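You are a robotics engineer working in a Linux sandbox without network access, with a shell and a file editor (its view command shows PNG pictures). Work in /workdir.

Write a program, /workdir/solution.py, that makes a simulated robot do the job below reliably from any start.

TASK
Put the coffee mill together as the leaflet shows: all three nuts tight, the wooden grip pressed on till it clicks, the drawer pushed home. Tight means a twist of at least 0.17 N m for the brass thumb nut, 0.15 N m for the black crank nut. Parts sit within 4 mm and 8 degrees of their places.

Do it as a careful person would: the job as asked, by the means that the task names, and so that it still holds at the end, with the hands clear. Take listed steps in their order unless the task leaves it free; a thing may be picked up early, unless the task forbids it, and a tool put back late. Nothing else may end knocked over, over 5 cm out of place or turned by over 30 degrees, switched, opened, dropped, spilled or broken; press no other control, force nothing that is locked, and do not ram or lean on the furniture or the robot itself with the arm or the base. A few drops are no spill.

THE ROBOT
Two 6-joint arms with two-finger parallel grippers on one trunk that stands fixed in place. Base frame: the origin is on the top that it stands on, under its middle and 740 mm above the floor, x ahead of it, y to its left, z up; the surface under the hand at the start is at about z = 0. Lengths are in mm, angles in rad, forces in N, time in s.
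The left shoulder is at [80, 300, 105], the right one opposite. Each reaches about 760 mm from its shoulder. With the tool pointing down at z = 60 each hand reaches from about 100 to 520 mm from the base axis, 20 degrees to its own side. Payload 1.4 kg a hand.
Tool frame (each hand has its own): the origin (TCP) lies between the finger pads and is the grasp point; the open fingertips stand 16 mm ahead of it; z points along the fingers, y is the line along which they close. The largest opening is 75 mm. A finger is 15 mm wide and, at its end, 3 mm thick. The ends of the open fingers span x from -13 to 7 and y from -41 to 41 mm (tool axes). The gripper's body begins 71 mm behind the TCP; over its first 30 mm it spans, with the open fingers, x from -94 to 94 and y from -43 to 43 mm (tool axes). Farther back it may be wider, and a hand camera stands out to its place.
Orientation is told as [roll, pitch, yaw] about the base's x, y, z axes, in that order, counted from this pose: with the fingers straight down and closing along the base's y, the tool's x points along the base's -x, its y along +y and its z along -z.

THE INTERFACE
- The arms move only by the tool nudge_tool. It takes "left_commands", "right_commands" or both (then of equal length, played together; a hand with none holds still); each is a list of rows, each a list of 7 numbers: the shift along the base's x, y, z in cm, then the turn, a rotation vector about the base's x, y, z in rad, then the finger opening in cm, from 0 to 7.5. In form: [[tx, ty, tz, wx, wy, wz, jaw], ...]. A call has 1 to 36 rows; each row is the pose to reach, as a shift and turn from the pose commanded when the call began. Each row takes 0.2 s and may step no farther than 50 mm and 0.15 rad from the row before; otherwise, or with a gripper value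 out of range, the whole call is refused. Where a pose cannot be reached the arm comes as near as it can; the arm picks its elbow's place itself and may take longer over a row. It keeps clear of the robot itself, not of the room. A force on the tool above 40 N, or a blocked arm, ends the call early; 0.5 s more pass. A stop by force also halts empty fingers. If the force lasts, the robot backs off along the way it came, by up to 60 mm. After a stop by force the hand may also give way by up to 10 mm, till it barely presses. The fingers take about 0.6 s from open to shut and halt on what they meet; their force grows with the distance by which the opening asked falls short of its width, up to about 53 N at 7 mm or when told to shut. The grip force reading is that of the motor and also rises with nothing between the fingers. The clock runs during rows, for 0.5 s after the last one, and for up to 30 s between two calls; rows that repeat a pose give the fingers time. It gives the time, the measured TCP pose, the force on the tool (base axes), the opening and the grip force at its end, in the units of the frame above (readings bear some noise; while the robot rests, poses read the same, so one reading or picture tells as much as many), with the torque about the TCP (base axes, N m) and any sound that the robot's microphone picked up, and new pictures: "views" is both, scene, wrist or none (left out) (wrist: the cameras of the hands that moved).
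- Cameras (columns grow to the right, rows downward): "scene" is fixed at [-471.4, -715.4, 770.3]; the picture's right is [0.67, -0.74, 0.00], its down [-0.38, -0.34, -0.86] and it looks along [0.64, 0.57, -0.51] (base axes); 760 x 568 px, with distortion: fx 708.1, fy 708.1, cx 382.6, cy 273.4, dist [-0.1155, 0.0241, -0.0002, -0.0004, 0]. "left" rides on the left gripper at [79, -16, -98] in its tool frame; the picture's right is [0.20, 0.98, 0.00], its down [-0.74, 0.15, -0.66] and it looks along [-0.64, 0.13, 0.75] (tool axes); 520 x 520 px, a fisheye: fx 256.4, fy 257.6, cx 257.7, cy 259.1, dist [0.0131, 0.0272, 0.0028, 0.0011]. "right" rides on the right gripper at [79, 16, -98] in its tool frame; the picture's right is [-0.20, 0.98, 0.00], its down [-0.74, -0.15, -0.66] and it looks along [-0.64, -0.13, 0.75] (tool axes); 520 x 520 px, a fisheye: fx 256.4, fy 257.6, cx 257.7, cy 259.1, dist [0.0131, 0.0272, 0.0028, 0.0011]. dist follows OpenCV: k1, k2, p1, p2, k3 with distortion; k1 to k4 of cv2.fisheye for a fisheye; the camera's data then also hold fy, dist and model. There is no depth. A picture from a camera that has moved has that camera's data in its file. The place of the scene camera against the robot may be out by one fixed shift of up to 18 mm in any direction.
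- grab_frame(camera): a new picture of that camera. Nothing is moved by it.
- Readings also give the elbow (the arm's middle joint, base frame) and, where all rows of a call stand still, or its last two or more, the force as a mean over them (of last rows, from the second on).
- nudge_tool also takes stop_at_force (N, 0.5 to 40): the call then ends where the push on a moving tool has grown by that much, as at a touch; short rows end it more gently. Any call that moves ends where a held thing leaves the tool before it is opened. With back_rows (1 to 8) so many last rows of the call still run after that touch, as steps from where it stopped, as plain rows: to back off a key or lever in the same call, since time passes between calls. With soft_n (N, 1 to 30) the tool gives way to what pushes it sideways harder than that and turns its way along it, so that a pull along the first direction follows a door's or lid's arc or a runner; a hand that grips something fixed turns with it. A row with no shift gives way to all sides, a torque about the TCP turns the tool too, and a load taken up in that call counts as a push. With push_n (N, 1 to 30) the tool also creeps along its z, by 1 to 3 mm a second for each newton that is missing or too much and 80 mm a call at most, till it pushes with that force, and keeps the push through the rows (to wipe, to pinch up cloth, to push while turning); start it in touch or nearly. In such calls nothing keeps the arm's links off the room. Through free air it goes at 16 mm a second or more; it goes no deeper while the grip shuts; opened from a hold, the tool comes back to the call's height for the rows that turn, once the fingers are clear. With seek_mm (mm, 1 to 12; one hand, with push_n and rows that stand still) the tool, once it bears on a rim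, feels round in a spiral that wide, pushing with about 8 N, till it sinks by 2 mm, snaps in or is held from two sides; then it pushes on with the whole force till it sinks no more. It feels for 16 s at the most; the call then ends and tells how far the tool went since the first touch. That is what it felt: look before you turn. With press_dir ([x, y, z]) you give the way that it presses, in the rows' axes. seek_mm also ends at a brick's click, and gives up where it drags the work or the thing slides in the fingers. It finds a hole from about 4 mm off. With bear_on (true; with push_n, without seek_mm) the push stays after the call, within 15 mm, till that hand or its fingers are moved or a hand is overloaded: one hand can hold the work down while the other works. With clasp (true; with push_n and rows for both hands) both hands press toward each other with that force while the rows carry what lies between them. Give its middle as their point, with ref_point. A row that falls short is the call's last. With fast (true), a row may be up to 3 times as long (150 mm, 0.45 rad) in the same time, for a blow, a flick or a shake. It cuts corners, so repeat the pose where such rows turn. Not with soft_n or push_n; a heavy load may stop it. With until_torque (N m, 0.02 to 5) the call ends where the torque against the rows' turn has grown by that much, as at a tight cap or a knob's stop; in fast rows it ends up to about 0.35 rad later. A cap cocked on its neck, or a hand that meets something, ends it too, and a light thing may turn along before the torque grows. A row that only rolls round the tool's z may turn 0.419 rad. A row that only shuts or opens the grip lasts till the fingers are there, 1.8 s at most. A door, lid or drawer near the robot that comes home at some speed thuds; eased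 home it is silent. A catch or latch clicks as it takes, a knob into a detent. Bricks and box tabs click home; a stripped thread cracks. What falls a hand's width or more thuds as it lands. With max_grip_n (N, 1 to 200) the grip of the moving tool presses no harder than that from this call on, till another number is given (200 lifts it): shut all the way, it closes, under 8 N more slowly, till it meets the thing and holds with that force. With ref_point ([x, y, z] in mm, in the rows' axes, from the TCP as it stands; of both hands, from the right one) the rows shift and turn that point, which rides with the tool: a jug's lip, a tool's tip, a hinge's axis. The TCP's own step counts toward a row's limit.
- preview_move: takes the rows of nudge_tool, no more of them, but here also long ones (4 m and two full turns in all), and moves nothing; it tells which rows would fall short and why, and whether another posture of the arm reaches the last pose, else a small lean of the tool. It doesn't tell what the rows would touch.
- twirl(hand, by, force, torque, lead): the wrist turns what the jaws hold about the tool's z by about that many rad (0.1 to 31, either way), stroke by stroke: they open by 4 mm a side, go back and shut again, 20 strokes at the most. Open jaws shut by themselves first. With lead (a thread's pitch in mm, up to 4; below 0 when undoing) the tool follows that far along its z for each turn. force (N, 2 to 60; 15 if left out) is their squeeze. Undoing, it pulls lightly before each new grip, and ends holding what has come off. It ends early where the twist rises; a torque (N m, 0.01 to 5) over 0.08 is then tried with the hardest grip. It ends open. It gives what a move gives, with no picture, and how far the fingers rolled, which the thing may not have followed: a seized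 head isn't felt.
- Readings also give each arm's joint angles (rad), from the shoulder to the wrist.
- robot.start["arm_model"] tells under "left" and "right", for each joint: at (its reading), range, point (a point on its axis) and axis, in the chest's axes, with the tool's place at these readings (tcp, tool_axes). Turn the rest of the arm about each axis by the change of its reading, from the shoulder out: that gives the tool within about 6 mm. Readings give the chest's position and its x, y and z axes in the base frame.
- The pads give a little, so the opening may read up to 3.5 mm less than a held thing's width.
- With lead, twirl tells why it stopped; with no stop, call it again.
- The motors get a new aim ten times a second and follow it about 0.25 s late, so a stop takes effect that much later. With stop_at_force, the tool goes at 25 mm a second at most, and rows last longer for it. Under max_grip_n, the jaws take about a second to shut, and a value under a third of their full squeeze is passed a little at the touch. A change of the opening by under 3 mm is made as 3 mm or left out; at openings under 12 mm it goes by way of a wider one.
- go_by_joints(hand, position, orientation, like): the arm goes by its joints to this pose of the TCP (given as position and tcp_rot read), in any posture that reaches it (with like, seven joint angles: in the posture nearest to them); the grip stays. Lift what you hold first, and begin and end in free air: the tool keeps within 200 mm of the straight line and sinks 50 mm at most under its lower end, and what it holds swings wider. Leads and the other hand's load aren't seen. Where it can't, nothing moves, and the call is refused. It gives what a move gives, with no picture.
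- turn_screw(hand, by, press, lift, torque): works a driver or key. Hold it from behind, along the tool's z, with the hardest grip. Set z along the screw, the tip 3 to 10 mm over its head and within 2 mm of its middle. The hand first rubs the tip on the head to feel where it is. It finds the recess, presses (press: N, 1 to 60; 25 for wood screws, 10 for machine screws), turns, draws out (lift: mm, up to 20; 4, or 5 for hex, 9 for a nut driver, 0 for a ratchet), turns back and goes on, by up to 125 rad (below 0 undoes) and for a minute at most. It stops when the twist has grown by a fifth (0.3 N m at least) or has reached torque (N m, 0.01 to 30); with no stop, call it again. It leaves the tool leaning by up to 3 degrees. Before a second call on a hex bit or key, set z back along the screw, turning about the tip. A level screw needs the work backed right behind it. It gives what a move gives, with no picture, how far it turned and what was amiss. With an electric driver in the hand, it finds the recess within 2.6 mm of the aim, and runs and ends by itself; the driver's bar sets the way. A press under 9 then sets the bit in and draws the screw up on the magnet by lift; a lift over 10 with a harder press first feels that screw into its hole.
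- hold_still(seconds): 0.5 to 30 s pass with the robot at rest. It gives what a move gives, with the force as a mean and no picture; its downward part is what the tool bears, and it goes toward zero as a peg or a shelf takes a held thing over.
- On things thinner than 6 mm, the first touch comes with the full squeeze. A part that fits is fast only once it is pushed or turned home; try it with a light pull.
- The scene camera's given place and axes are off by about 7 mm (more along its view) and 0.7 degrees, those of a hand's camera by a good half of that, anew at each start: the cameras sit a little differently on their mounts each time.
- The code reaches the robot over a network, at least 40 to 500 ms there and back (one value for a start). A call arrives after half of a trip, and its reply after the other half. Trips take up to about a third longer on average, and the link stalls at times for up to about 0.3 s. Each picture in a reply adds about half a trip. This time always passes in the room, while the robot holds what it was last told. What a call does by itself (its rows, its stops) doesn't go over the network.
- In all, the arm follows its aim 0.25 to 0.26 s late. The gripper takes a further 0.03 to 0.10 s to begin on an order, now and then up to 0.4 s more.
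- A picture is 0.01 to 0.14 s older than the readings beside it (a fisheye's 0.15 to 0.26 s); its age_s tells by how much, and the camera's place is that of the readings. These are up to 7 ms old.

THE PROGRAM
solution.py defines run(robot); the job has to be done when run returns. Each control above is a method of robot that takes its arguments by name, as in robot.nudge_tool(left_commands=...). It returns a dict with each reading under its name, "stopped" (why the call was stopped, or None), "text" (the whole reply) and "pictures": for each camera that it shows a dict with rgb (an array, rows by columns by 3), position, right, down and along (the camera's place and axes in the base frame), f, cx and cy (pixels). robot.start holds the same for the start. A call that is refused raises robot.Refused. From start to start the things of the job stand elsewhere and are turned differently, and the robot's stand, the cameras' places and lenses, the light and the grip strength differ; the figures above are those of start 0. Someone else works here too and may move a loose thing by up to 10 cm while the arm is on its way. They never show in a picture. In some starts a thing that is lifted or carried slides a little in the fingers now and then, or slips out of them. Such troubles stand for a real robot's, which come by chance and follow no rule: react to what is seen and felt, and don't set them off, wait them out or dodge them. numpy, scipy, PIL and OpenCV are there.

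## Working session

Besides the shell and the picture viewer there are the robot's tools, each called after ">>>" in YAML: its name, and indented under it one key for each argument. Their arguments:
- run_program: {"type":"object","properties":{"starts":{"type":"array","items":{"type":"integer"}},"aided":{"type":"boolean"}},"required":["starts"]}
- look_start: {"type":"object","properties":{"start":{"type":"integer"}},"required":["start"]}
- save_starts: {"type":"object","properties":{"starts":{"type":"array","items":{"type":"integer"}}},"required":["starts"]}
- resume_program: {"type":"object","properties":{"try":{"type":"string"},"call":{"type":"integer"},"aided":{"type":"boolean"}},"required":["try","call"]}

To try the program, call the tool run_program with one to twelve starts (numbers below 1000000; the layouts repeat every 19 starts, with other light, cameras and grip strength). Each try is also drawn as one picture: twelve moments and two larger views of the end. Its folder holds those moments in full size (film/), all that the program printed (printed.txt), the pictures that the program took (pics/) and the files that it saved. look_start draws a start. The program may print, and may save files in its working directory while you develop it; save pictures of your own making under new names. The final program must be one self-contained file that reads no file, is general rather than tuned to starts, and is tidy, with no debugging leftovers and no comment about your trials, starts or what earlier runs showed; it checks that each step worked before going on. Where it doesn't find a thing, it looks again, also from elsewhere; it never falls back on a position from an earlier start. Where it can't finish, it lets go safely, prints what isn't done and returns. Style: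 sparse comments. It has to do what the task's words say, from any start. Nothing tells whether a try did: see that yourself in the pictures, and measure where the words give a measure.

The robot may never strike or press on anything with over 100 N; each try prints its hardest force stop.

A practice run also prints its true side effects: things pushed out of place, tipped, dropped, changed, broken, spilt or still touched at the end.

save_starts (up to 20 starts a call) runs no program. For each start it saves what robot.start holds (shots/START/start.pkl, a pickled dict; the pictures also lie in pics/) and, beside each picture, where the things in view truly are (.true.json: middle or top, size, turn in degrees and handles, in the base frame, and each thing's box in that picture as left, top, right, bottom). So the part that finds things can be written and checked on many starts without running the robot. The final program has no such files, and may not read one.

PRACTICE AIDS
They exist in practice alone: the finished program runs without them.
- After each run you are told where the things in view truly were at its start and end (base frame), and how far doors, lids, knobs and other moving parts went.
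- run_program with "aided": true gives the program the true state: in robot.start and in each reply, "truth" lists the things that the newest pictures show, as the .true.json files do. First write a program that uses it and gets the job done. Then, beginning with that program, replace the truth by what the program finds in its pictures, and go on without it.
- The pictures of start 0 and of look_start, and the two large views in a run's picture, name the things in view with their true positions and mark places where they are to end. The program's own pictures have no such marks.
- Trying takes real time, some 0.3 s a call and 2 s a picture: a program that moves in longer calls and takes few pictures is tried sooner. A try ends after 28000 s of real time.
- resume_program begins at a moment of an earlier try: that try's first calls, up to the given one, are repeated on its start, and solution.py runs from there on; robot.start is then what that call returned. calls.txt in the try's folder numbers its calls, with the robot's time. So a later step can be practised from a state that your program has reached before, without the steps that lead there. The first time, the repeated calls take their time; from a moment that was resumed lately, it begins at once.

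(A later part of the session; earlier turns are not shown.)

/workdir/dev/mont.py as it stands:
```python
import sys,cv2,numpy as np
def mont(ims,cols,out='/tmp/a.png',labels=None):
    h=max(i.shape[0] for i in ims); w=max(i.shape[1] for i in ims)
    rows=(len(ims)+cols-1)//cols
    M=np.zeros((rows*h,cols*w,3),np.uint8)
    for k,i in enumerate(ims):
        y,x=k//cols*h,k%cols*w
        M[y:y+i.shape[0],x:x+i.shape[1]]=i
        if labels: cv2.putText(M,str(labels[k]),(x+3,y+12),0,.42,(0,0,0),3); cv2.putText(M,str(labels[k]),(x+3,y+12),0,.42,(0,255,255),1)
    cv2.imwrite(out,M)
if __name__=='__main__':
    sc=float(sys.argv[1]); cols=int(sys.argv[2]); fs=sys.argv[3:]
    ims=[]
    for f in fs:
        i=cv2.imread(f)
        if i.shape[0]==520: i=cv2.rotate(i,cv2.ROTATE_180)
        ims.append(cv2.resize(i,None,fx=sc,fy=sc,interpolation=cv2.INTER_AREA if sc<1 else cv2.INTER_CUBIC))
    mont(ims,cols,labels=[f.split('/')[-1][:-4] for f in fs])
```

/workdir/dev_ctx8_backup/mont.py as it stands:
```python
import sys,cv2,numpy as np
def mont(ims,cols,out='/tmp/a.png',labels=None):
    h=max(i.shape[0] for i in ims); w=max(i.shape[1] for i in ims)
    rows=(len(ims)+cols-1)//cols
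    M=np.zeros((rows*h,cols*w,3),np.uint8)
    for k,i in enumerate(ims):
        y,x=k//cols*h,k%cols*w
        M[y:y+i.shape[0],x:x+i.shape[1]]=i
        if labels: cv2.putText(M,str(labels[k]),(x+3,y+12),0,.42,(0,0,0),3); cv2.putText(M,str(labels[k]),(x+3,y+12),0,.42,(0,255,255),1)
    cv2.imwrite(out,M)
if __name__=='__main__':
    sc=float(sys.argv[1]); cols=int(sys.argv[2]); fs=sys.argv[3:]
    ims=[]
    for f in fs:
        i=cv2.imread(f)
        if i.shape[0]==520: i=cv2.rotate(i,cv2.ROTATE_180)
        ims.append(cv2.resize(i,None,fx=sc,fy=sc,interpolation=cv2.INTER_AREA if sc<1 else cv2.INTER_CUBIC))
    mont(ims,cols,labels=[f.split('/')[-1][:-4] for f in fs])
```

```bash
cd /workdir/dev; R=../runs/051_start170; python mont.py 0.8 3 $R/o0383_locate_crank.png $R/o0384_obs_crank.png $R/o0387_obs_crank.png $R/o0389_obs_crank.png $R/o0394_locate_crank.png $R/o0395_obs_crank.png; cat parts.py | sed -n 1,135p
```

```text
def loft(*sections):
    corners = [[(x, y, z) for x in (far, near) for y in (inner, outer)] for z, far, near, inner, outer in sections]
    return Shape(*(Hull(a + b) for a, b in zip(corners, corners[1:])))


def stepped(bore, neck, step, radius, height):
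    return Shape(Lathe([(bore, 0), (neck, 0), (neck, step), (radius, step), (radius, height), (bore, height)]))


FINGER = loft((13.5, -2.05, 7.87, -0.59, 2.27), (10.8, -7.0, 6.96, -0.43, 3.37), (-11.85, -29.2, 6.96, 0.89, 7.38),
              (-54.1, -66.1, 6.96, 3.36, 24.9), (-62.0, -74.1, 6.96, 3.82, 24.9))
KNOB = Lathe([(0, 0), (3, 0), (3, 11.7), (8.75, 11.7), (8.75, 19.5), (0, 19.5)], (0, -7.1, 22.5), rx(np.pi / 2))
STUDS = [vec(47, 47, 0), vec(-47, -47, 0)]
TOP = 83.9
BOARD = 8.0

SHAPES = dict(
    board=Shape(box(-120, 120, -100, 100, 0, BOARD)),
    leaflet=Shape(Hull([(x, y + d, z) for x in (-210, 210) for y, z in ((-96.5, 0), (37, 265)) for d in (0, 3)]),
                  box(-210, 210, -95, 96.5, 0, 2)),
    dish=Shape(Lathe([(0, 0), (18, 0), (26, 20), (23.5, 20), (17, 4), (0, 4)]),
               Lathe([(17.5 * np.sin(a), 22 - 17.5 * np.cos(a)) for a in np.linspace(0, np.pi, 13)])),
    body=Shape(
        box(-66.7, 66.7, -66.7, 66.7, 0, 11.9), box(-57.2, -29.2, -57.2, 57.2, 11, 73.4),
        box(29.2, 57.2, -57.2, 57.2, 11, 73.4), box(-56, 56, -56.6, 56.6, 50.6, 73.4), box(-56, 56, 49, 56.6, 11, 72),
        box(-64.9, 64.9, -64.9, 64.9, 72.4, TOP), tube(23.1, 25.7, TOP, 87.6), tube(15.2, 15.25, TOP, TOP + 0.05),
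        *(tube(0, 2.85, TOP - 1, 96, s) for s in STUDS)),
    ring=Shape(Lathe([(14.6, 0), (21.7, 0), (21.7, 16), (18.3, 16)])),
    spindle=Shape(
        Lathe([(0, 0), (3, 0), (3, 13.8), (5, 13.8), (13.2, 23), (13.2, 24), (5.4, 42.2), (4.9, 42.2), (4.9, 88.3), (0, 88.3)]),
        box(-3.25, 3.25, -3.25, 3.25, 87.3, 98.5), tube(0, 2.9, 97.5, 110.2)),
    cup=Shape(tube(14.8, 17.9, BOARD, 33)),
    hopper=Shape(
        Lathe([(26.8, 0), (29.75, 0), (29.75, 16.8), (24.15, 21.7), (29.2, 34.8), (30.4, 52.1), (27.65, 52.1),
               (26.7, 34.8), (18.3, 21.7), (26.8, 15.8)]), tube(8.35, 11.8, 41.2, 50.1),
        *(s for g in (-1, 1) for s in (box(g * 28, g * 60.5, -8.8, 8.8, 0.6, 4.7), box(g * 11, g * 28.6, -2.8, 2.8, 46, 49.3),
                                       tube(3.6, 10.9, 0.6, 4.7, (g * 66.5, 0, 0))))),
    nut=stepped(3.1, 7.15, 7.1, 12.2, 18.5),
    bush=stepped(5.1, 7.95, 8.65, 11.95, 16.5),
    cover=Shape(Lathe([(12.8, 0), (30.4, 0), (30.4, 3.25), (17.7, 3.25), (17.7, 12.6), (12.8, 12.6)])),
    crank=Shape(
        box(-10, -3.25, -10, 10, 0, 12.2), box(3.25, 10, -10, 10, 0, 12.2), box(-10, 10, -10, -3.25, 0, 12.2),
        box(-10, 10, 3.25, 10, 0, 12.2), box(9, 81, -5.7, 5.7, 4.5, 9), tube(0, 8.9, 4.1, 11, (85.2, 0, 0)),
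        tube(0, 3.95, 10, 28.2, (85.2, 0, 0))),
    washer=Shape(tube(4.2, 10.75, 0, 2.8)),
    cap=Shape(Lathe([(0, 12), (3.1, 12), (3.1, 0), (7.8, 0), (7.8, 10.8), (14, 10.8), (14, 19.9), (12.6, 21.6),
                     (9.3, 23.1), (0, 23.6)])),
    grip=Shape(Lathe([(0, 18), (4.4, 18), (4.4, 0), (8.75, 0), (9.6, 6.5), (13.2, 17), (14.4, 24.5), (13.6, 29.5),
                      (11.3, 33), (7.5, 35.2), (0, 35.8)])),
    drawer=Shape(
        box(-27.7, -24.4, -1, 95.5, 0.5, 36.8), box(24.4, 27.7, -1, 95.5, 0.5, 36.8), box(-27.7, 27.7, 92.2, 95.5, 0.5, 36.8),
        box(-27.7, 27.7, -1, 4.2, 0.5, 36.8), box(-27.7, 27.7, -1, 95.5, 0.5, 3.8), box(-37.7, 37.7, -7.1, 0, 0, 45.75),
        KNOB),
    knob=Shape(KNOB))


def block(x0, x1, y0, y1, z0, z1):
    return pose(p=((x0 + x1) / 2, (y0 + y1) / 2, (z0 + z1) / 2)), vec(x1 - x0, y1 - y0, z1 - z0) / 2, -1


def post(radius, z0, z1, x=0, y=0, bore=None):
    wall = radius if bore is None else (radius - bore) / 2
    return pose(p=(x, y, (z0 + z1) / 2)), vec(wall, 1e3, (z1 - z0) / 2), radius - wall


BULK = dict(
    board=[block(-120, 120, -100, 100, 0, BOARD)],
    leaflet=[(pose(rx(-0.467), (0, -27, 132)), vec(212, 5, 150), -1), block(-210, 210, -97, 97, 0, 3)],
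    dish=[post(27, 0, 21), post(18, 0, 40)],
    pegs=[post(5, 0, 20, -85, 55), block(45, 55, 47, 73, 0, 13), block(80, 90, -16, 16, 0, 16)],
    body=[block(-67.5, 67.5, -67.5, 67.5, 0, 12), block(-58, 58, -58, 58, 0, TOP), block(-65, 65, -65, 65, 72, TOP),
          post(26, TOP, 88), *(post(3, TOP, 97, *s[:2]) for s in STUDS)],
    ring=[post(22, 0, 16)], spindle=[post(13.5, 0, 35), post(5, 0, 88), post(4, 0, 111)], cup=[post(18, 0, 33)],
    hopper=[post(30.5, 0, 49.5), post(30.5, 40, 52, bore=27.5), block(-77.5, 77.5, -10, 10, 0, 5)],
    nut=[post(7.5, 0, 8), post(12.5, 7, 19)], bush=[post(8, 0, 9), post(12, 8.5, 17)],
    cover=[post(30.5, 0, 3.5), post(18, 0, 13)],
    crank=[block(-10, 10, -10, 10, 0, 12), block(0, 85, -6, 6, 4, 9), post(9, 4, 11, 85), post(4, 4, 29, 85)],
    washer=[post(11, 0, 3)], cap=[post(8, 0, 11), post(14, 11, 24)], grip=[post(10, 0, 10), post(14.5, 10, 36)],
    drawer=[block(-28, -24, 0, 96, 0, 37), block(24, 28, 0, 96, 0, 37), block(-28, 28, 20, 96, 0, 37), block(-28, 28, 0, 96, 0, 4),
            block(-38, 38, -7, 0, 0, 46), block(-28, 28, 0, 4.2, 0, 37), block(-3, 3, -19, 0, 19, 26.5), block(-9, 9, -26.6, -18.8, 13, 31.3),
            block(-38, -30, -7, 5, 30, 47), block(30, 38, -7, 5, 30, 47)])

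# Each part's seat on the mill: its height; and above that, where the part is clear of the mill,
# where it has to be lined up, and where it is let go.
Seat = namedtuple('Seat', 'height way gates short')
SEATS = dict(
    ring=Seat(83.9, 4, [4], 0), spindle=Seat(62, 50, [9], 0), hopper=Seat(83.5, 89, [48, 23, 12], 0), nut=Seat(88.7, 8, [8.3], 5.8),
    bush=Seat(125.8, 47, [47, 25, 9.5], 4.9), cover=Seat(135.6, 37, [6.5], 0), crank=Seat(150.3, 22, [22], 10),
    washer=Seat(162.5, 10, [9.7], 5), cap=Seat(165.2, 8, [7.8], 5.2), grip=Seat(11, 17, [17], 8), drawer=Seat(12, 94.5, [94.5], 41.5))
CRANK_ARM = 85.2

LABELS = dict(ring='ring burr', spindle='spindle', hopper='hopper', nut='thumb nut', bush='bush', cover='cover', crank='crank',
              washer='washer', cap='crank nut', grip='wooden grip', drawer='drawer', body='mill', dish='dish')


def kind(name):
    return name.rstrip('12')


@lru_cache(None)
def load_balls(name):
    """Small balls along a carried thing's edges."""
    shape = SHAPES[name]
    P = np.vstack([shape.corners, shape.all_edges(vec(0, 0, 900), 6)[0]])
    P = P[np.unique(np.rint(P / (6 + shape.radius / 8)), axis=0, return_index=True)[1]]
    return np.c_[P, np.full(len(P), 1.5)]


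def placed(bulk, T):
    return [(T @ U, half, round_) for U, half, round_ in bulk]


class Obstacles:
    """Blocks, posts and tubes, with the clearance that they leave to a set of balls."""

    def __init__(self, items):
        self.items = list(items)
        frames = np.array([inv(U) for U, _, _ in self.items])
        self.R, self.t = frames[:, :3, :3], frames[:, :3, 3]
        self.half = np.array([h for _, h, _ in self.items])
        self.round = np.array([r for _, _, r in self.items])

    def distances(self, P, pick=slice(None)):
        L = np.abs(P @ self.R[pick].transpose(0, 2, 1) + self.t[pick, None])
        radius = self.round[pick]
        k = radius >= 0
        L[k, :, 0] = np.abs(np.hypot(L[k, :, 0], L[k, :, 1]) - radius[k, None])
        L -= self.half[pick, None]
        return np.linalg.norm(np.maximum(L, 0), axis=2) + np.minimum(L.max(2), 0)

    def clearance(self, balls, enough=40.0):
        low, high = balls[:, :3].min(0), balls[:, :3].max(0)
        reach = np.linalg.norm(high - low) / 2 + balls[:, 3].max() + enough
        near = self.distances(((low + high) / 2)[None])[:, 0] < reach
        return (self.distances(balls[:, :3], near) - balls[:, 3]).min(initial=enough)
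```

View /tmp/a.png

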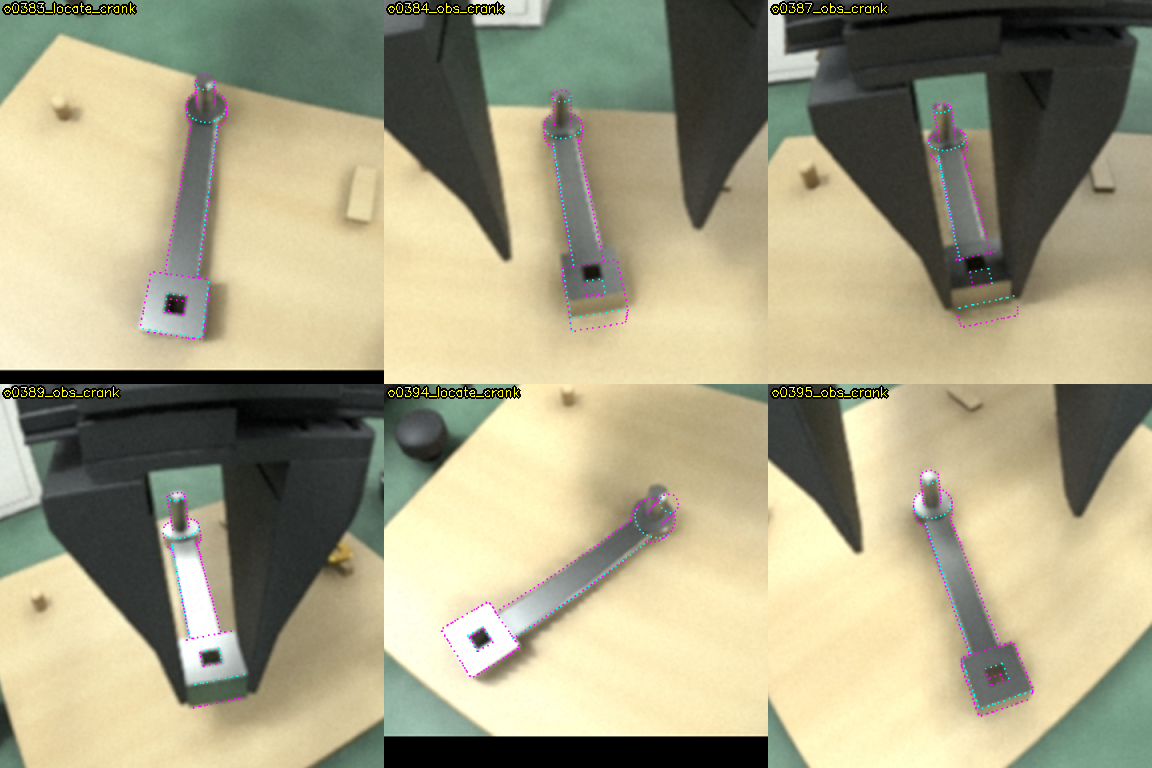

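```bash
cd /workdir/dev; ./lg 051_start170 200 288 362 | grep -v "checkpoint\| obs " | cut -c1-200 | head -90
```

```text
[288] check nut2 0.55 [ 0.36 -0.47 0.91] 0.40 [([241 82 98] [89 108] 142 0) ([318 190 98] [89 108] 27 0)]
[288] ===== 6 bush
[292] guesses spindle [-0.07 -0.08 -0.11][-25.1 -25.9 -26.2]
[292] spindle top [-5.32 -0.12] [([279 137 118] [62 173] -147 0) ([280 136 49] [0 97] 10 0)]
[293] locate bush [(0 0.47 1.83 1.83) (63 0.30 0.75 0.75) (90 0.25 0.37 0.37) (180 0.22 0.18 0.18)] [([294 -178 17] [8 25] 172 0)]
[293] plan bush right 2.87 29.92 30 [-3.48 0. 21.23]
[298] gripped bush 22.40 23.90 [1.25 1.16 1.62][ 0.1 -0.6 0.1]
[298] in hand [ 3.34 -0.25 -0.85][ 0.7 -0. 0. ] -0.33
[300] at mill 0.53
[301] watch left [-88.15 196.55 -1.06] [ 0.6 0.79 -0.16]
[301] cross [0.43 0.47] [ 0.12 -0.02 -0.24][ 0.1 0.1 -0.3] -0.26
[302] peck 47 [-5.46 -0.08] [-8.51 -3.31 39.54] None
[303] at [-6.45 0.27 38.66] 1.04 [-0.50 -0.20 12] [([273 136 173] [165 182] -159 1)]
[305] cross [0.38 0.5 ] [ 0.25 -0.02 -0.48][-0.1 0.1 0.1] -0.53
[305] at [-7.08 -1.92 39.19] 0.67 [-2.30 -3.10 -1.80] [([272 134 174] [165 182] -160 1)]
[307] at [-6.45 -0.82 39.09] 0.82 [-0.20 -0.70 1.20] [([273 135 174] [165 182] -160 1)]
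[309] cross [0.41 0.49] [-0.14 -0.02 0. ][ 0.1 -0.1 -0.1] 0.08
[309] at [-5.81 -1.67 42.43] 0.71 [-2.40 -5.20 -3.30] [([274 135 177] [168 186] -160 1)]
[311] at [-5.91 -1.52 39.09] 0.69 [-1.20 -0.40 2.20] [([274 135 173] [165 182] -160 1)]
[313] cross [0.34 0.49] [ 0.01 0.02 -0.17][ 0. -0.1 -0.2] -0.15
[313] at [-5.95 -1.74 42.03] 0.47 [-2.90 -5.50 -3.60] [([274 135 176] [168 185] -160 1)]
[315] at [-5.99 -1.85 39.28] 0.63 [-2.20 -3.70 -2.20] [([274 135 174] [165 182] -160 1)]
[317] cross [0.37 0.5 ] [-0.32 -0.07 0.32][-0.1 -0. 0.1] 0.45
[317] at [-5.11 -2.45 42.59] 0.53 [-2.50 -4.50 -2.70] [([275 134 177] [168 186] -160 1)]
[319] at [-5.57 -2.13 39.01] 0.56 [-0.30 -3.10 0.20] [([274 134 173] [165 182] -160 1)]
[321] cross [0.4 0.5] [-0.04 -0.04 -0.15][-0. -0.1 0.1] -0.09
[321] at [-5.9 -2.45 42.72] 0.63 [-1.40 -4.80 -2.30] [([274 134 177] [169 186] -160 1)]
[321] TROUBLE the bush does not go down
[327] put down bush [0.21 0.34 1.03][ 0.5 -0. -0.3] 0.69
[335] guesses spindle [1.6 1.54 0.92][34.7 5.1 -7.2]
[335] spindle top [4.99 3.54] [([281 139 118] [61 174] -147 3) ([280 136 49] [0 97] 10 0)]
[336] locate bush [(0 0.73 4.06 4.06) (180 0.32 1.07 1.07) (63 0.26 0.51 0.51) (90 0.19 -0.05 0)] [([180 -53 9] [0 17] -139 0)]
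[336] plan bush left 2.72 20.03 20 [-2.67 0. 21.54]
[343] gripped bush 22.20 23.90 [-0.65 -0.55 -0.32][-0. 0.1 -0.1]
[343] in hand [ 0.32 -0.22 -1.89][ 0.7 -1. 0.4] 0.28
[345] at mill 0.61
[346] watch right [-120.58 -236.77 6.83] [ 0.72 -0.63 -0.3 ]
[346] cross [0.35 0.52] [-0.62 0.21 0.56][ 0.1 -0.8 -0. ] 0.84
[347] at [ 6.33 1.86 52.56] 0.51 [-0.50 -1.30 1.70] [([286 138 188] [179 197] -124 2)]
[348] peck 47 [5.13 3.62] [ 5.71 4.24 44.58] None
[349] sink 44.58 42.16 None
[350] at [ 4.81 3.72 31.47] 0.13 [1.10 -0.10 1.90] [([284 140 167] [158 176] -123 2)]
[351] peck 25 [4.13 2.92] [ 4.03 3.36 23. ] None
[352] sink 23 20.55 None
[353] sink 20.55 20.55 None
[354] at [-1.19 1.38 15.37] 0.33 [3.40 -0.70 1.80] [([279 138 151] [141 160] -123 2)]
[355] peck 9.50 [0. 0.] [-0.81 -0.75 8.72] None
[356] sink 8.72 5.78 None
[357] sink 5.78 5.17 None
[358] at [-0.3 -0.95 4.9 ] 0.59 [1.90 -0.20 1.90] [([279 136 140] [131 149] -123 2)]
[361] check bush 0.72 [-0.68 -0.2 0.19] 2.07 [([279 136 135] [126 143] -124 0)]
[361] ===== 7 cover
```

```bash
cd /workdir/dev; for d in ../runs/048_start* ../runs/051_start*; do echo -n "$(basename $d) "; grep -h "guesses spindle" $d/log.txt | sed 's/.*spindle \[\s*\([-0-9.]*\).*/\1/' | tr '\n' ' '; echo; done; R=../runs/051_start170; ls $R/o029*; python mont.py 1 2 $R/o0292_find*.png $R/o0335_find*.png
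```

```text
048_start152 6.17 1.57 
048_start153 4.83 1.27 
048_start154 3.77 0.83 
048_start155 6.54 1.88 
048_start156 3.09 1.24 
048_start157 5.01 1.33 1.38 
048_start158 4.54 2.42 
048_start159 -0.5 0.22 4.62 1.09 
048_start160 6.52 1.6 
048_start161 5.03 0.51 
051_start162 6.73 1.7 
051_start163 6.54 2.66 
051_start164 5.32 2.93 
051_start165 0.98 4.54 0.72 
051_start166 5.59 1.06 
051_start167 3.64 2.37 
051_start168 4.91 1.65 
051_start169 5.9 1.54 
051_start170 4.17 -0.07 1.6 
051_start180 5.69 0.88 
../runs/051_start170/o0290_obs.pkl
../runs/051_start170/o0290_obs_hopper.png
../runs/051_start170/o0292_find.pkl
../runs/051_start170/o0292_find_spindle.png
../runs/051_start170/o0292_obs.pkl
../runs/051_start170/o0292_obs_hopper.png
../runs/051_start170/o0293_locate.pkl
../runs/051_start170/o0293_locate_bush.png
../runs/051_start170/o0293_obs.pkl
../runs/051_start170/o0293_obs_hopper.png
../runs/051_start170/o0294_obs.pkl
../runs/051_start170/o0294_obs_bush.png
../runs/051_start170/o0298_obs.pkl
../runs/051_start170/o0298_obs_bush.png
```

View /tmp/a.png

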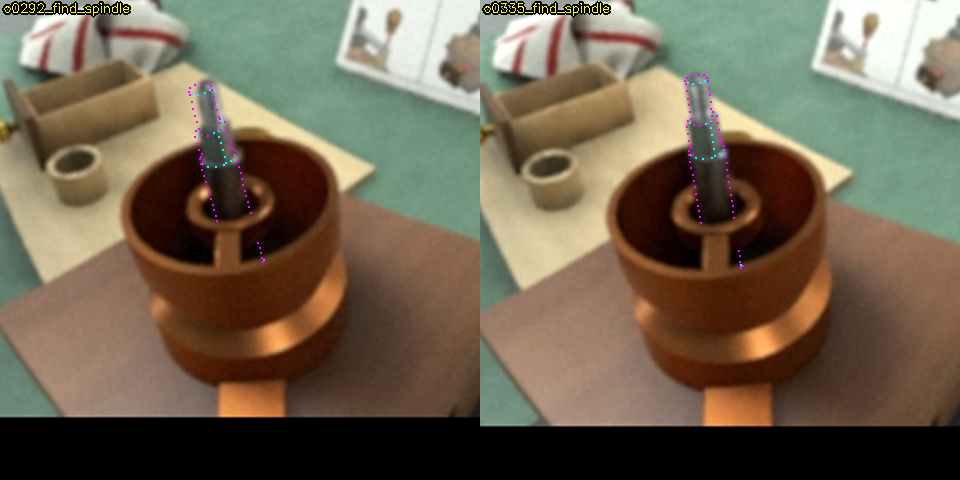

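```bash
cd /workdir/dev; ./lg 051_start165 200 412 490 | grep -v "checkpoint\| obs " | cut -c1-170 | head -120
```

```text
[412] watch left [-212.9 11.03 -2.32] [-0.11 0.99 -0.06]
[412] cross [0.35 0.42] [ 0. -0. -0.12][ 0. -0. 0.] -0.10
[413] at [-1.67 1.01 26.63] 0.46 [5.90 5.70 2.50] [([329 84 193] [178 207] -75 1)]
[414] peck 22 [0. 0.] [-0.18 -1.55 17.35] None
[415] sink 17.35 8.04 None
[416] at [-0.66 -0.01 8.69] 0.67 [4.70 4.90 1.80] [([329 83 175] [160 189] -75 1)]
[418] swung -4.10
[420] at [ 0.95 0.9 -0.82] 2.69 [-2.30 -5.10 2.80] [([278 121 163] [146 180] -175 3)]
[422] check crank 0.30 [-0.55 -0.23 -0.73] 1.62 [([276 119 161] [142 180] -174 5)]
[422] ===== 9 washer
[423] locate washer [(0 0.54 2.55 2.55)] [([332 -194 18] [16 19] -89 0)]
[423] plan washer right 3.57 39.59 40 [-5.59 0. 12.57]
[429] gripped washer 19.90 21.50 [-0.9 0.37 0.27][0.2 0.1 0.5]
[429] in hand [-1.6 0.14 3.18][-0.3 0.5 1. ] -1.52
[431] at mill 0.58
[432] peck 9.70 [0. 0.] [ 0.07 2.52 10.62] None
[433] at [-1.37 3.26 9.55] 0.41 [1.70 4.10 3.40] [([316 123 175] [173 177] -47 2)]
[433] HELD UP
[434] peck 9.70 [ 0.68 -1.63] [2. 0.59 9.22] None
[435] at [1.48 1.84 9.53] 0.36 [1.80 3.60 3.70] [([319 121 175] [173 176] -47 2)]
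[435] HELD UP
[436] peck 9.70 [-0.06 -2.5 ] [-0.9 0.64 9.8 ] None
[437] at [ 0.56 -0.11 9.58] 0.32 [3.50 3.40 3.30] [([318 119 175] [173 177] -47 2)]
[437] HELD UP
[438] peck 9.70 [ 0.54 -2.5 ] [ 1.25 -0.09 9.35] None
[439] at [0.98 0.29 9.51] 0.19 [2.10 3 4] [([319 120 175] [173 176] -47 1)]
[439] HELD UP
[440] peck 9.70 [-0.58 -2.02] [-1.17 1.49 9.4 ] None
[441] at [-1.32 1.65 9.53] 0.32 [1.50 3.40 3.80] [([316 121 175] [173 176] -47 1)]
[441] HELD UP
[442] peck 9.70 [ 0.02 -3.32] [ 2.6 -1.23 9.67] None
[443] at [0.88 0. 9.57] 0.14 [2.20 3.80 3.80] [([319 119 175] [173 177] -47 2)]
[443] HELD UP
[444] peck 9.70 [ 0.51 -1.76] [0.42 1.17 9.46] None
[445] at [1.39 0.86 9.4 ] 0.31 [2.50 3.30 4.50] [([319 120 175] [173 176] -47 1)]
[445] HELD UP
[446] peck 9.70 [-1.08 -2.68] [-0.91 0.75 9.47] None
[447] at [-0.05 0.09 9.51] 0.20 [2.20 3.20 4] [([318 120 175] [173 176] -47 1)]
[447] HELD UP
[448] peck 9.70 [ 0.91 -3.12] [ 1.09 -0.01 9.33] None
[449] at [0.66 0.38 9.47] 0.12 [1.80 4 3.10] [([318 120 175] [173 176] -47 1)]
[449] HELD UP
[450] peck 9.70 [-0.38 -1.28] [-0.58 2.18 9.54] None
[451] at [0.87 1.33 9.5 ] 0.16 [2.70 3 2.90] [([318 121 175] [173 176] -47 1)]
[451] HELD UP
[452] peck 9.70 [-0.69 -3.72] [-0.09 -0.66 9.51] None
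[453] at [-1.21 -0.31 9.6 ] 0.44 [1.10 1.10 2.30] [([316 119 175] [173 177] -47 1)]
[453] HELD UP
[454] peck 9.70 [ 1.33 -1.99] [1.17 1.1 9.53] None
[455] at [1.04 1.72 9.49] 0.30 [1.80 3.10 3.50] [([319 121 175] [173 176] -46 1)]
[455] HELD UP
[456] peck 9.70 [-1.53 -1.89] [-1.43 1.52 9.77] None
[457] at [-1.12 1.43 9.51] 0.50 [2.40 3.80 2.90] [([317 121 175] [173 176] -47 1)]
[457] HELD UP
[458] peck 9.70 [ 0.67 -4.04] [ 1.4 -1.49 9.55] None
[459] at [ 0.42 -0.66 9.56] 0.31 [1.90 3.40 4.20] [([318 119 175] [173 176] -46 1)]
[459] HELD UP
[460] peck 9.70 [ 0.48 -0.77] [0.57 2.89 9.17] None
[461] sink 9.17 9.05 None
[462] at [2.54 2.73 9.75] 0.37 [0 -1.90 1.10] [([320 122 175] [173 177] -46 1)]
[462] HELD UP
[463] peck 9.70 [-2.72 -3.46] [-2.66 0.77 10.3 ] None
[464] at [-2.97 1.25 9.58] 0.57 [1.80 3.10 3.80] [([315 121 175] [173 177] -46 1)]
[464] HELD UP
[465] peck 9.70 [ 1.58 -2.93] [ 1.69 -1.09 9.53] None
[466] at [ 0.57 -0.19 9.45] 0.42 [0.30 1.90 1.60] [([318 119 175] [173 177] -46 2)]
[466] HELD UP
[467] peck 9.70 [-1.63 -0.75] [-1.54 2.75 9.4 ] None
[468] at [-0.08 1.74 9.53] 0.11 [3.60 3.50 4.60] [([318 121 175] [173 176] -46 1)]
[468] HELD UP
[468] TROUBLE the washer does not go down
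[473] put down washer [-1.27 -0.8 -1.76][-0.5 0.2 -0.2] 14.58
[480] locate washer [(0 0.53 2.60 2.60)] [([329 -196 18] [16 19] -108 0)]
[480] plan washer right 3.58 39.50 40 [-5.59 0. 12.57]
[487] gripped washer 20.30 21.50 [-1.19 -1.42 -0.64][-0.2 0.1 -0.1]
[487] in hand [-0.85 0.15 0.75][-0.5 -0.4 0.4] -0.15
[489] at mill 0.60
[490] at [-2.42 0.26 17.3 ] 0.54 [0.40 0.90 1.80] [([317 124 182] [180 184] -43 1)]
```

```bash
cd /workdir/dev; ./lg 051_start165 200 486 500 | grep -v "checkpoint" | cut -c1-220 | head -20;  ./lg 051_start165 240 430 445 | grep " obs " | cut -c1-240; R=../runs/051_start165; python mont.py 1 3 $R/o0431_obs*.png $R/o0437_obs*.png $R/o0453_obs*.png $R/o0490_obs*.png $R/o049[2-6]_obs*.png
```

```text
[487] gripped washer 20.30 21.50 [-1.19 -1.42 -0.64][-0.2 0.1 -0.1]
[487] in hand [-0.85 0.15 0.75][-0.5 -0.4 0.4] -0.15
[489] at mill 0.60
[490] at [-2.42 0.26 17.3 ] 0.54 [0.40 0.90 1.80] [([317 124 182] [180 184] -43 1)]
[491] peck 9.70 [0. 0.] [-0.44 -0.6 5.02] None
[492] at [-0.42 0.22 4.2 ] 0.96 [2.50 4.40 2.10] [([319 123 169] [167 170] -44 1)]
[495] check washer 0.49 [-0.02 -0.06 -1. ] 3.05 [([319 123 164] [161 167] -43 5)]
[495] ===== 10 crank nut
[496] locate cap [(96 0.51 2.34 2.34) (60 0.35 0.97 0.97) (0 0.31 0.72 0.72) (180 0.26 0.47 0.47)] [([211 -81 14] [-2 30] -20 96)]
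[496] shift cap 97.26 -> right [195. -62.99 0. ] -50 6.69 47.26 36 14
```

View /tmp/a.png

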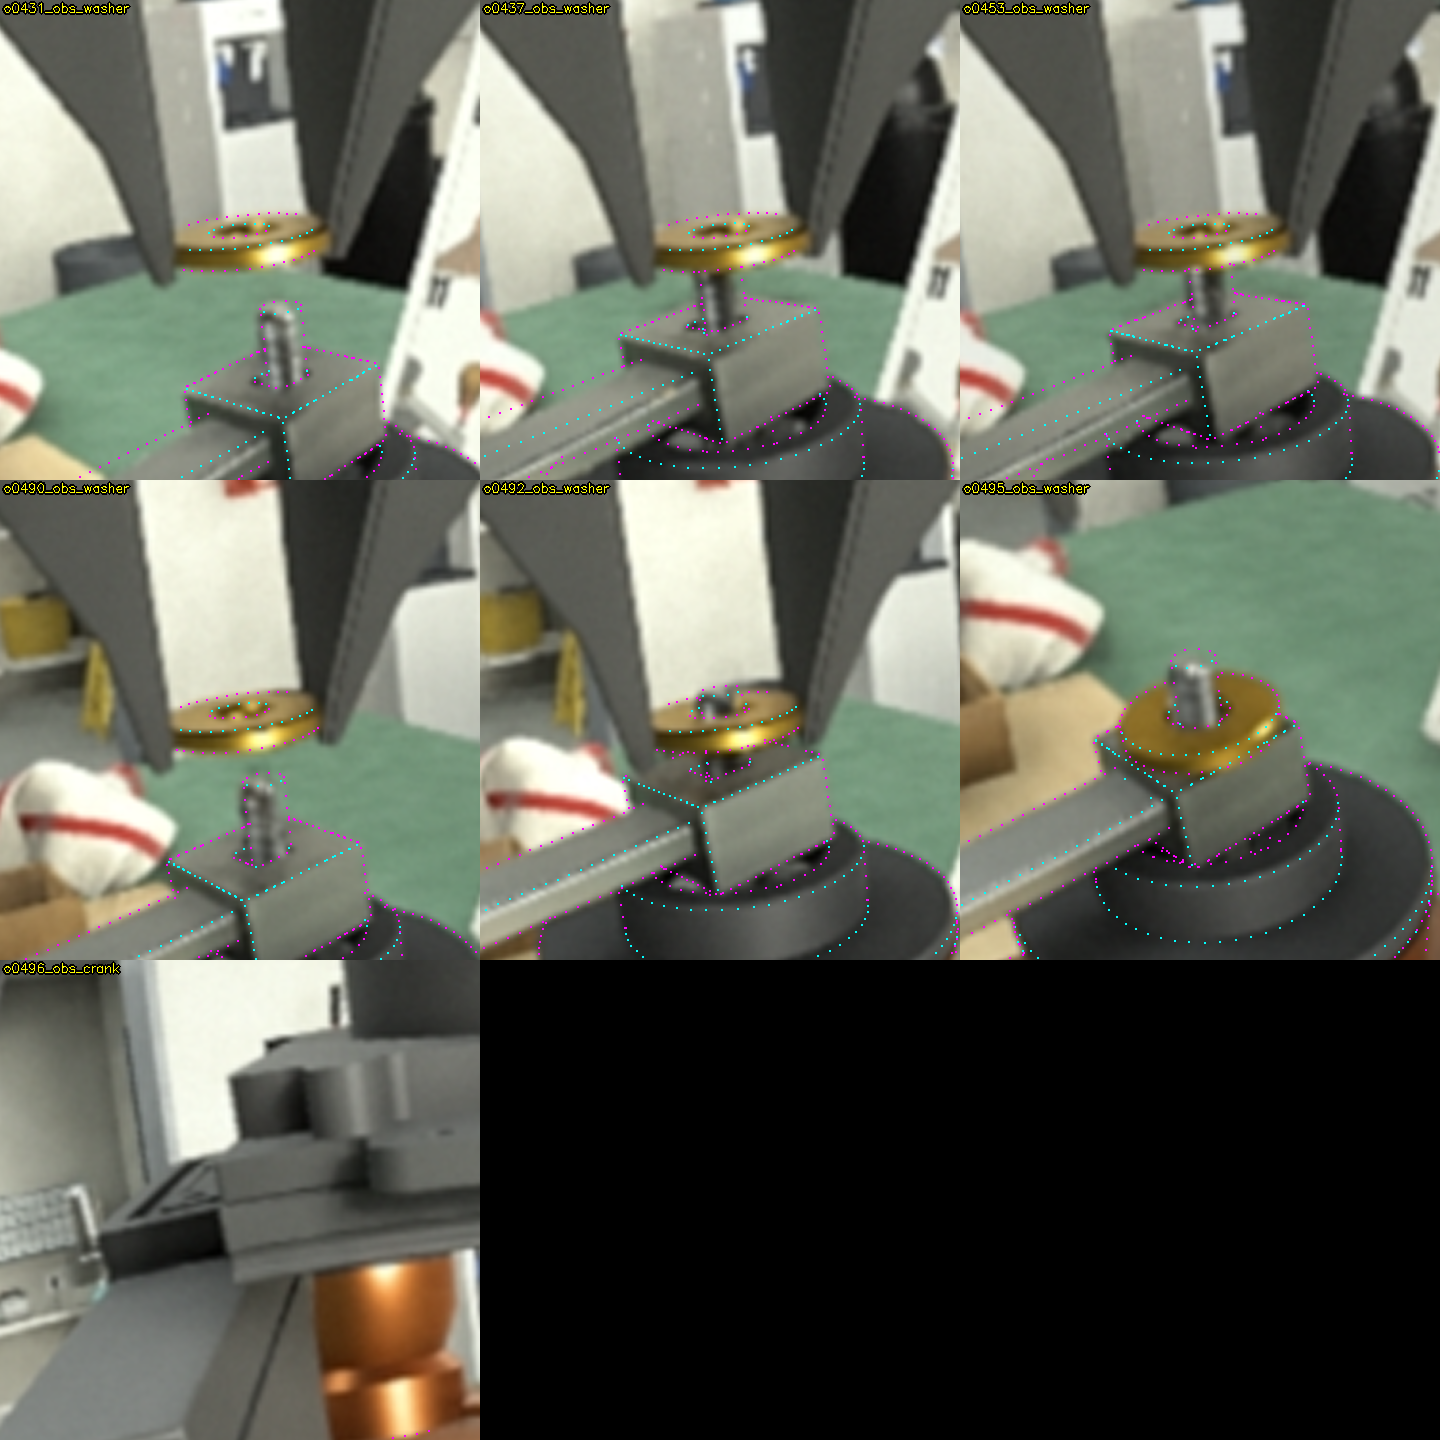

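```bash
cd /workdir/dev; ./lg 051_start163 200 395 460 | grep -v "checkpoint\| obs \|HELD\|peck\|sink" | cut -c1-130 | sed -n '/washer/,$p' | head -30; echo; ./lg 051_start180 200 170 260 | grep -v "checkpoint\| obs \|HELD\|peck\|sink" | cut -c1-170 | head -70
```

```text
[411] ===== 9 washer
[413] locate washer [(0 0.60 3.13 3.13)] [([287 -245 18] [16 19] -90 0)]
[413] plan washer right 3.20 29.84 30 [-4.46 0. 13.03]
[419] gripped washer 20.50 21.50 [0.01 0.38 0.03][0. 0.2 0.1]
[419] in hand [-0.3 0.04 1.69][-0.1 -0.5 0.1] -0.63
[421] at mill 0.53
[422] at [-2.25 -1.42 12.13] 0.87 [0.20 1.20 -0.70] [([298 60 178] [176 180] -16 2)]
[425] at [1.16 0.76 8.9 ] 0.92 [1.20 2 7.60] [([301 63 174] [173 176] -16 1)]
[427] at [1.99 1.02 8.89] 0.63 [1 4 5.20] [([302 63 175] [173 176] -16 1)]
[430] at [-0.41 1.71 8.83] 1.25 [0.90 0.30 8.20] [([300 63 174] [173 176] -16 1)]
[433] at [1.01 2.25 8.75] 1.66 [1 2.30 6.40] [([301 64 174] [172 176] -16 2)]
[436] at [-0.15 1.53 8.76] 1.37 [0.70 1.40 7.80] [([300 63 174] [173 176] -16 1)]
[438] at [-1.33 -0.2 8.77] 0.81 [0.70 2 6.60] [([299 61 174] [173 176] -15 1)]
[441] at [0.65 1.5 8.81] 1.31 [0.60 1.80 8.10] [([301 63 174] [172 176] -16 1)]
[443] at [-0.57 -0.49 8.68] 0.84 [1.70 1.10 6.60] [([299 61 174] [173 176] -16 1)]
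[446] at [-0.2 0.56 8.76] 1.35 [1.90 0.50 8.80] [([300 62 174] [172 176] -15 2)]
[448] at [-0.12 1.98 8.74] 1.01 [2.60 2 6.90] [([300 64 174] [173 176] -16 1)]
[451] at [-1.77 -2.75 8.59] 1.30 [1.20 0.90 8.40] [([298 59 174] [172 176] -15 2)]
[453] at [0.87 1.3 8.71] 0.85 [0.90 2.70 6.30] [([301 63 174] [172 176] -15 1)]
[456] at [-0.83 0.5 8.66] 1.48 [0.60 2.20 7] [([299 62 174] [172 176] -16 2)]
[459] at [-0.31 -1.12 8.68] 1.23 [1.10 0.10 7.30] [([300 60 174] [172 176] -15 2)]

[171] true [([255 73 98] [89 108] -62 0)]
[174] turn 14 True stop4: the torque grew by the amount 0.01 [-2.39 -2.04 1.01] [-0.20 -0.30 0.10] -0.02 23.50 [-1.39 1.28]
[176] check nut1 0.59 [-0.79 -0.38 1.29] 0.81 [([255 73 98] [89 108] -63 0)]
[176] ===== 5 second thumb nut
[177] locate nut2 [(0 0.57 2.52 2.52) (54 0.40 1.47 1.47) (180 0.31 1.02 1.02) (90 0.24 0.35 0.35)] [([129 19 10] [-1 21] -44 4) ([255 73 98] [89 108] -63 0)]
[177] plan nut2 right 8.71 23.72 30 [-4.46 0. 24.13]
[183] gripped nut2 23.70 24.30 [ 0.26 -0.2 -0.71][-0.1 -0.2 0.2]
[183] in hand [-1.75 0.03 -0.26][-0.1 -4.6 0.1] -0.12
[185] at mill 0.68
[187] at [0.02 1.6 9.58] 0.71 [0.70 4.60 3.40] [([164 173 107] [97 116] -70 1) ([255 73 98] [89 108] -63 0)]
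[190] at [-0.5 -1.05 7.36] 0.47 [0.60 5.50 3.50] [([164 170 105] [95 114] -69 0) ([255 73 98] [89 108] -63 0)]
[193] at [-0.42 -1.19 7.4 ] 0.19 [0.90 5.20 3.60] [([163 170 105] [95 114] -68 0) ([255 73 98] [89 108] -63 0)]
[196] at [-0.48 -1.22 7.44] 0.39 [0.60 3.40 2.50] [([163 170 105] [95 114] -68 0) ([255 73 98] [89 108] -63 0)]
[199] at [-0.46 -1.25 7.46] 0.19 [1 3.90 4.50] [([163 170 105] [95 114] -68 0) ([255 73 98] [89 108] -63 0)]
[202] at [-0.51 -1.2 7.45] 0.25 [2.10 4.50 4] [([163 170 105] [95 114] -67 0) ([254 73 98] [89 108] -63 0)]
[204] at [-0.1 -0.58 8.83] 0.48 [0.10 1.60 1.10] [([163 171 106] [95 117] -67 4) ([254 74 98] [89 108] -63 0)]
[206] at [-0.39 -0.84 8.51] 0.20 [0.10 1.60 1.10] [([163 171 105] [96 115] -67 2) ([254 74 98] [89 108] -63 0)]
[208] at [-0.83 -1.59 8.59] 0.25 [0.80 2.50 0.70] [([163 170 105] [96 115] -67 0) ([254 74 98] [89 108] -63 0)]
[211] at [-0.37 -0.66 7.86] 0.75 [0.30 2.60 5.70] [([163 171 105] [94 115] -67 3) ([254 74 98] [89 108] -63 0)]
[214] at [-0.62 -0.49 7.84] 0.71 [-0.30 2.90 6.60] [([163 171 105] [95 115] -67 2) ([254 74 98] [89 108] -63 0)]
[216] at [2.19 1.72 9.44] 0.49 [0.40 2.70 8.10] [([166 174 106] [96 116] -67 2) ([254 74 98] [89 108] -63 0)]
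[218] at [ 0.1 -0.46 7.79] 0.96 [0.60 2.80 8.50] [([163 172 105] [94 116] -67 5) ([254 74 98] [89 108] -63 0)]
[221] at [-0.18 -0.25 7.74] 0.59 [-0.10 2.40 6.10] [([163 172 105] [94 116] -66 4) ([254 74 98] [89 108] -63 0)]
[223] at [1.57 2.64 8.92] 0.55 [-0.20 2.70 8.60] [([165 174 106] [95 117] -67 4) ([254 74 98] [89 108] -63 0)]
[225] at [-0. -0.25 7.72] 0.80 [-0.30 2.50 7.70] [([164 172 105] [94 116] -67 5) ([254 74 98] [89 108] -63 0)]
[227] at [ 0.22 -0.2 7.7 ] 0.93 [-0.30 3.50 7.40] [([164 172 105] [94 116] -66 5) ([254 74 98] [89 108] -63 0)]
[230] at [0.96 2.16 7.7 ] 0.32 [0.90 1.20 3] [([164 174 105] [93 117] -67 7) ([254 74 98] [89 108] -63 0)]
[230] TROUBLE the thumb nut does not go down
[235] put down nut2 [-1.01 -0.95 0.93][ 0.3 0.3 -0.1] 0.82
[242] locate nut2 [(0 0.66 3.56 3.56) (54 0.47 2.15 2.15) (90 0.40 1.56 1.56) (180 0.30 0.89 0.89)] [([255 -94 18] [8 27] -95 0) ([253 74 98] [89 108] -63 0)]
[242] plan nut2 left 4.57 20.62 20 [-2.67 0. 21.54]
[248] gripped nut2 23.90 24.30 [ 0.94 -1.5 -0.16][-0.2 -0.1 0.1]
[248] in hand [ 2.12 0.11 -1.26][-0.2 1.1 0.2] -0.20
[250] at mill 0.64
[251] watch right [ -58.27 -259.93 -1.44] [ 0.83 -0.04 -0.55]
[251] cross [0.35 0.41] [-0.87 0.1 1.09][ 0. -1.1 0. ] 1.39
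[252] at [ 0.04 0.24 13.35] 0.47 [0.80 0.50 1.50] [([163 172 111] [101 121] -46 1) ([253 74 98] [89 108] -63 0)]
[256] cross [0.32 0.4 ] [ 0.08 0.27 -0.34][-0.2 -0.1 0.1] -0.29
[256] at [0.12 0.69 6.55] 0.33 [-0.20 -1.10 5.50] [([163 172 105] [95 114] -46 0) ([253 74 98] [89 108] -63 0)]
[258] first stroke 2.40 None [-0.9 -0.71 6.99] [-1.20 1.60 5.30]
```

```bash
cd /workdir/dev; ./lg 051_start163 200 459 470 | grep -v "checkpoint\| obs " | cut -c1-150 | head -12; R=../runs/051_start163; python mont.py 1 3 $R/o0425_obs*.png $R/o0446_obs*.png $R/o046[1-4]_obs*.png;  ./lg 051_start180 200 345 410 | grep -v "checkpoint\| obs \|HELD\|peck\|sink" | cut -c1-130 | sed -n '/6 bush/,/7 cover/p' | head -50
```

```text
[459] at [-0.31 -1.12 8.68] 1.23 [1.10 0.10 7.30] [([300 60 174] [172 176] -15 2)]
[459] HELD UP
[460] peck 9.70 [-0.66 0.09] [0.33 2.24 8.93] None
[461] sink 8.93 6.25 None
[462] sink 6.25 4.06 None
[463] at [0.76 1.22 2.86] 0.38 [1.30 1.50 1.80] [([301 63 169] [167 171] -15 1)]
[466] check washer 0.54 [ 0.18 -0.19 -1.79] 1.60 [([301 63 164] [161 166] -15 4)]
[466] ===== 10 crank nut
[467] locate cap [(0 0.65 3.19 3.19) (60 0.63 2.73 2.73) (96 0.37 1.36 1.36) (180 0.31 1 1)] [([384 -189 20] [8 32] 85 0)]
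[468] locate cap [(0 0.65 3.51 6.71) (60 0.63 2.66 5.39) (180 0.43 2.01 3.01) (96 0.30 0.73 2.09)] [([384 -189 20] [8 32] 85 0)]
[469] locate cap [(0 0.71 4.20 10.90) (60 0.69 3.11 8.50) (180 0.43 2.33 5.34) (96 0.32 1.21 3.30)] [([384 -189 20] [8 32] 85 0)]
[469] plan cap right 5.51 40.17 40 [-2.52 0. 18.41]
[394] ===== 6 bush
[397] guesses spindle [0.88 0.76 0.62][31.9 17.6 -1. ]
[397] spindle top [1.63 0.55] [([208 124 118] [62 173] 159 0) ([208 124 49] [0 97] -93 0)]
[399] locate bush [(0 0.70 3.86 3.86) (63 0.47 2.23 2.23) (180 0.39 1.76 1.76) (90 0.35 1.36 1.36)] [([290 18 9] [0 17] 140 0)]
[399] plan bush right 3.15 38.47 40 [-4.27 0. 20.86]
[404] gripped bush 22.30 23.90 [0.73 1.95 0.39][ 0.2 -0.4 -0.1]
[404] in hand [ 1.79 -0.08 -1.95][ 0.2 -2.8 -0.1] 0.22
[406] at mill 0.64
[407] at [ 0.36 1.47 52.46] 0.22 [1.80 4.60 2.50] [([210 127 186] [177 195] 116 0)]
[410] at [ 0.73 0.62 30.09] 0.31 [0.20 2.90 1.40] [([210 126 164] [155 172] 116 0)]
```

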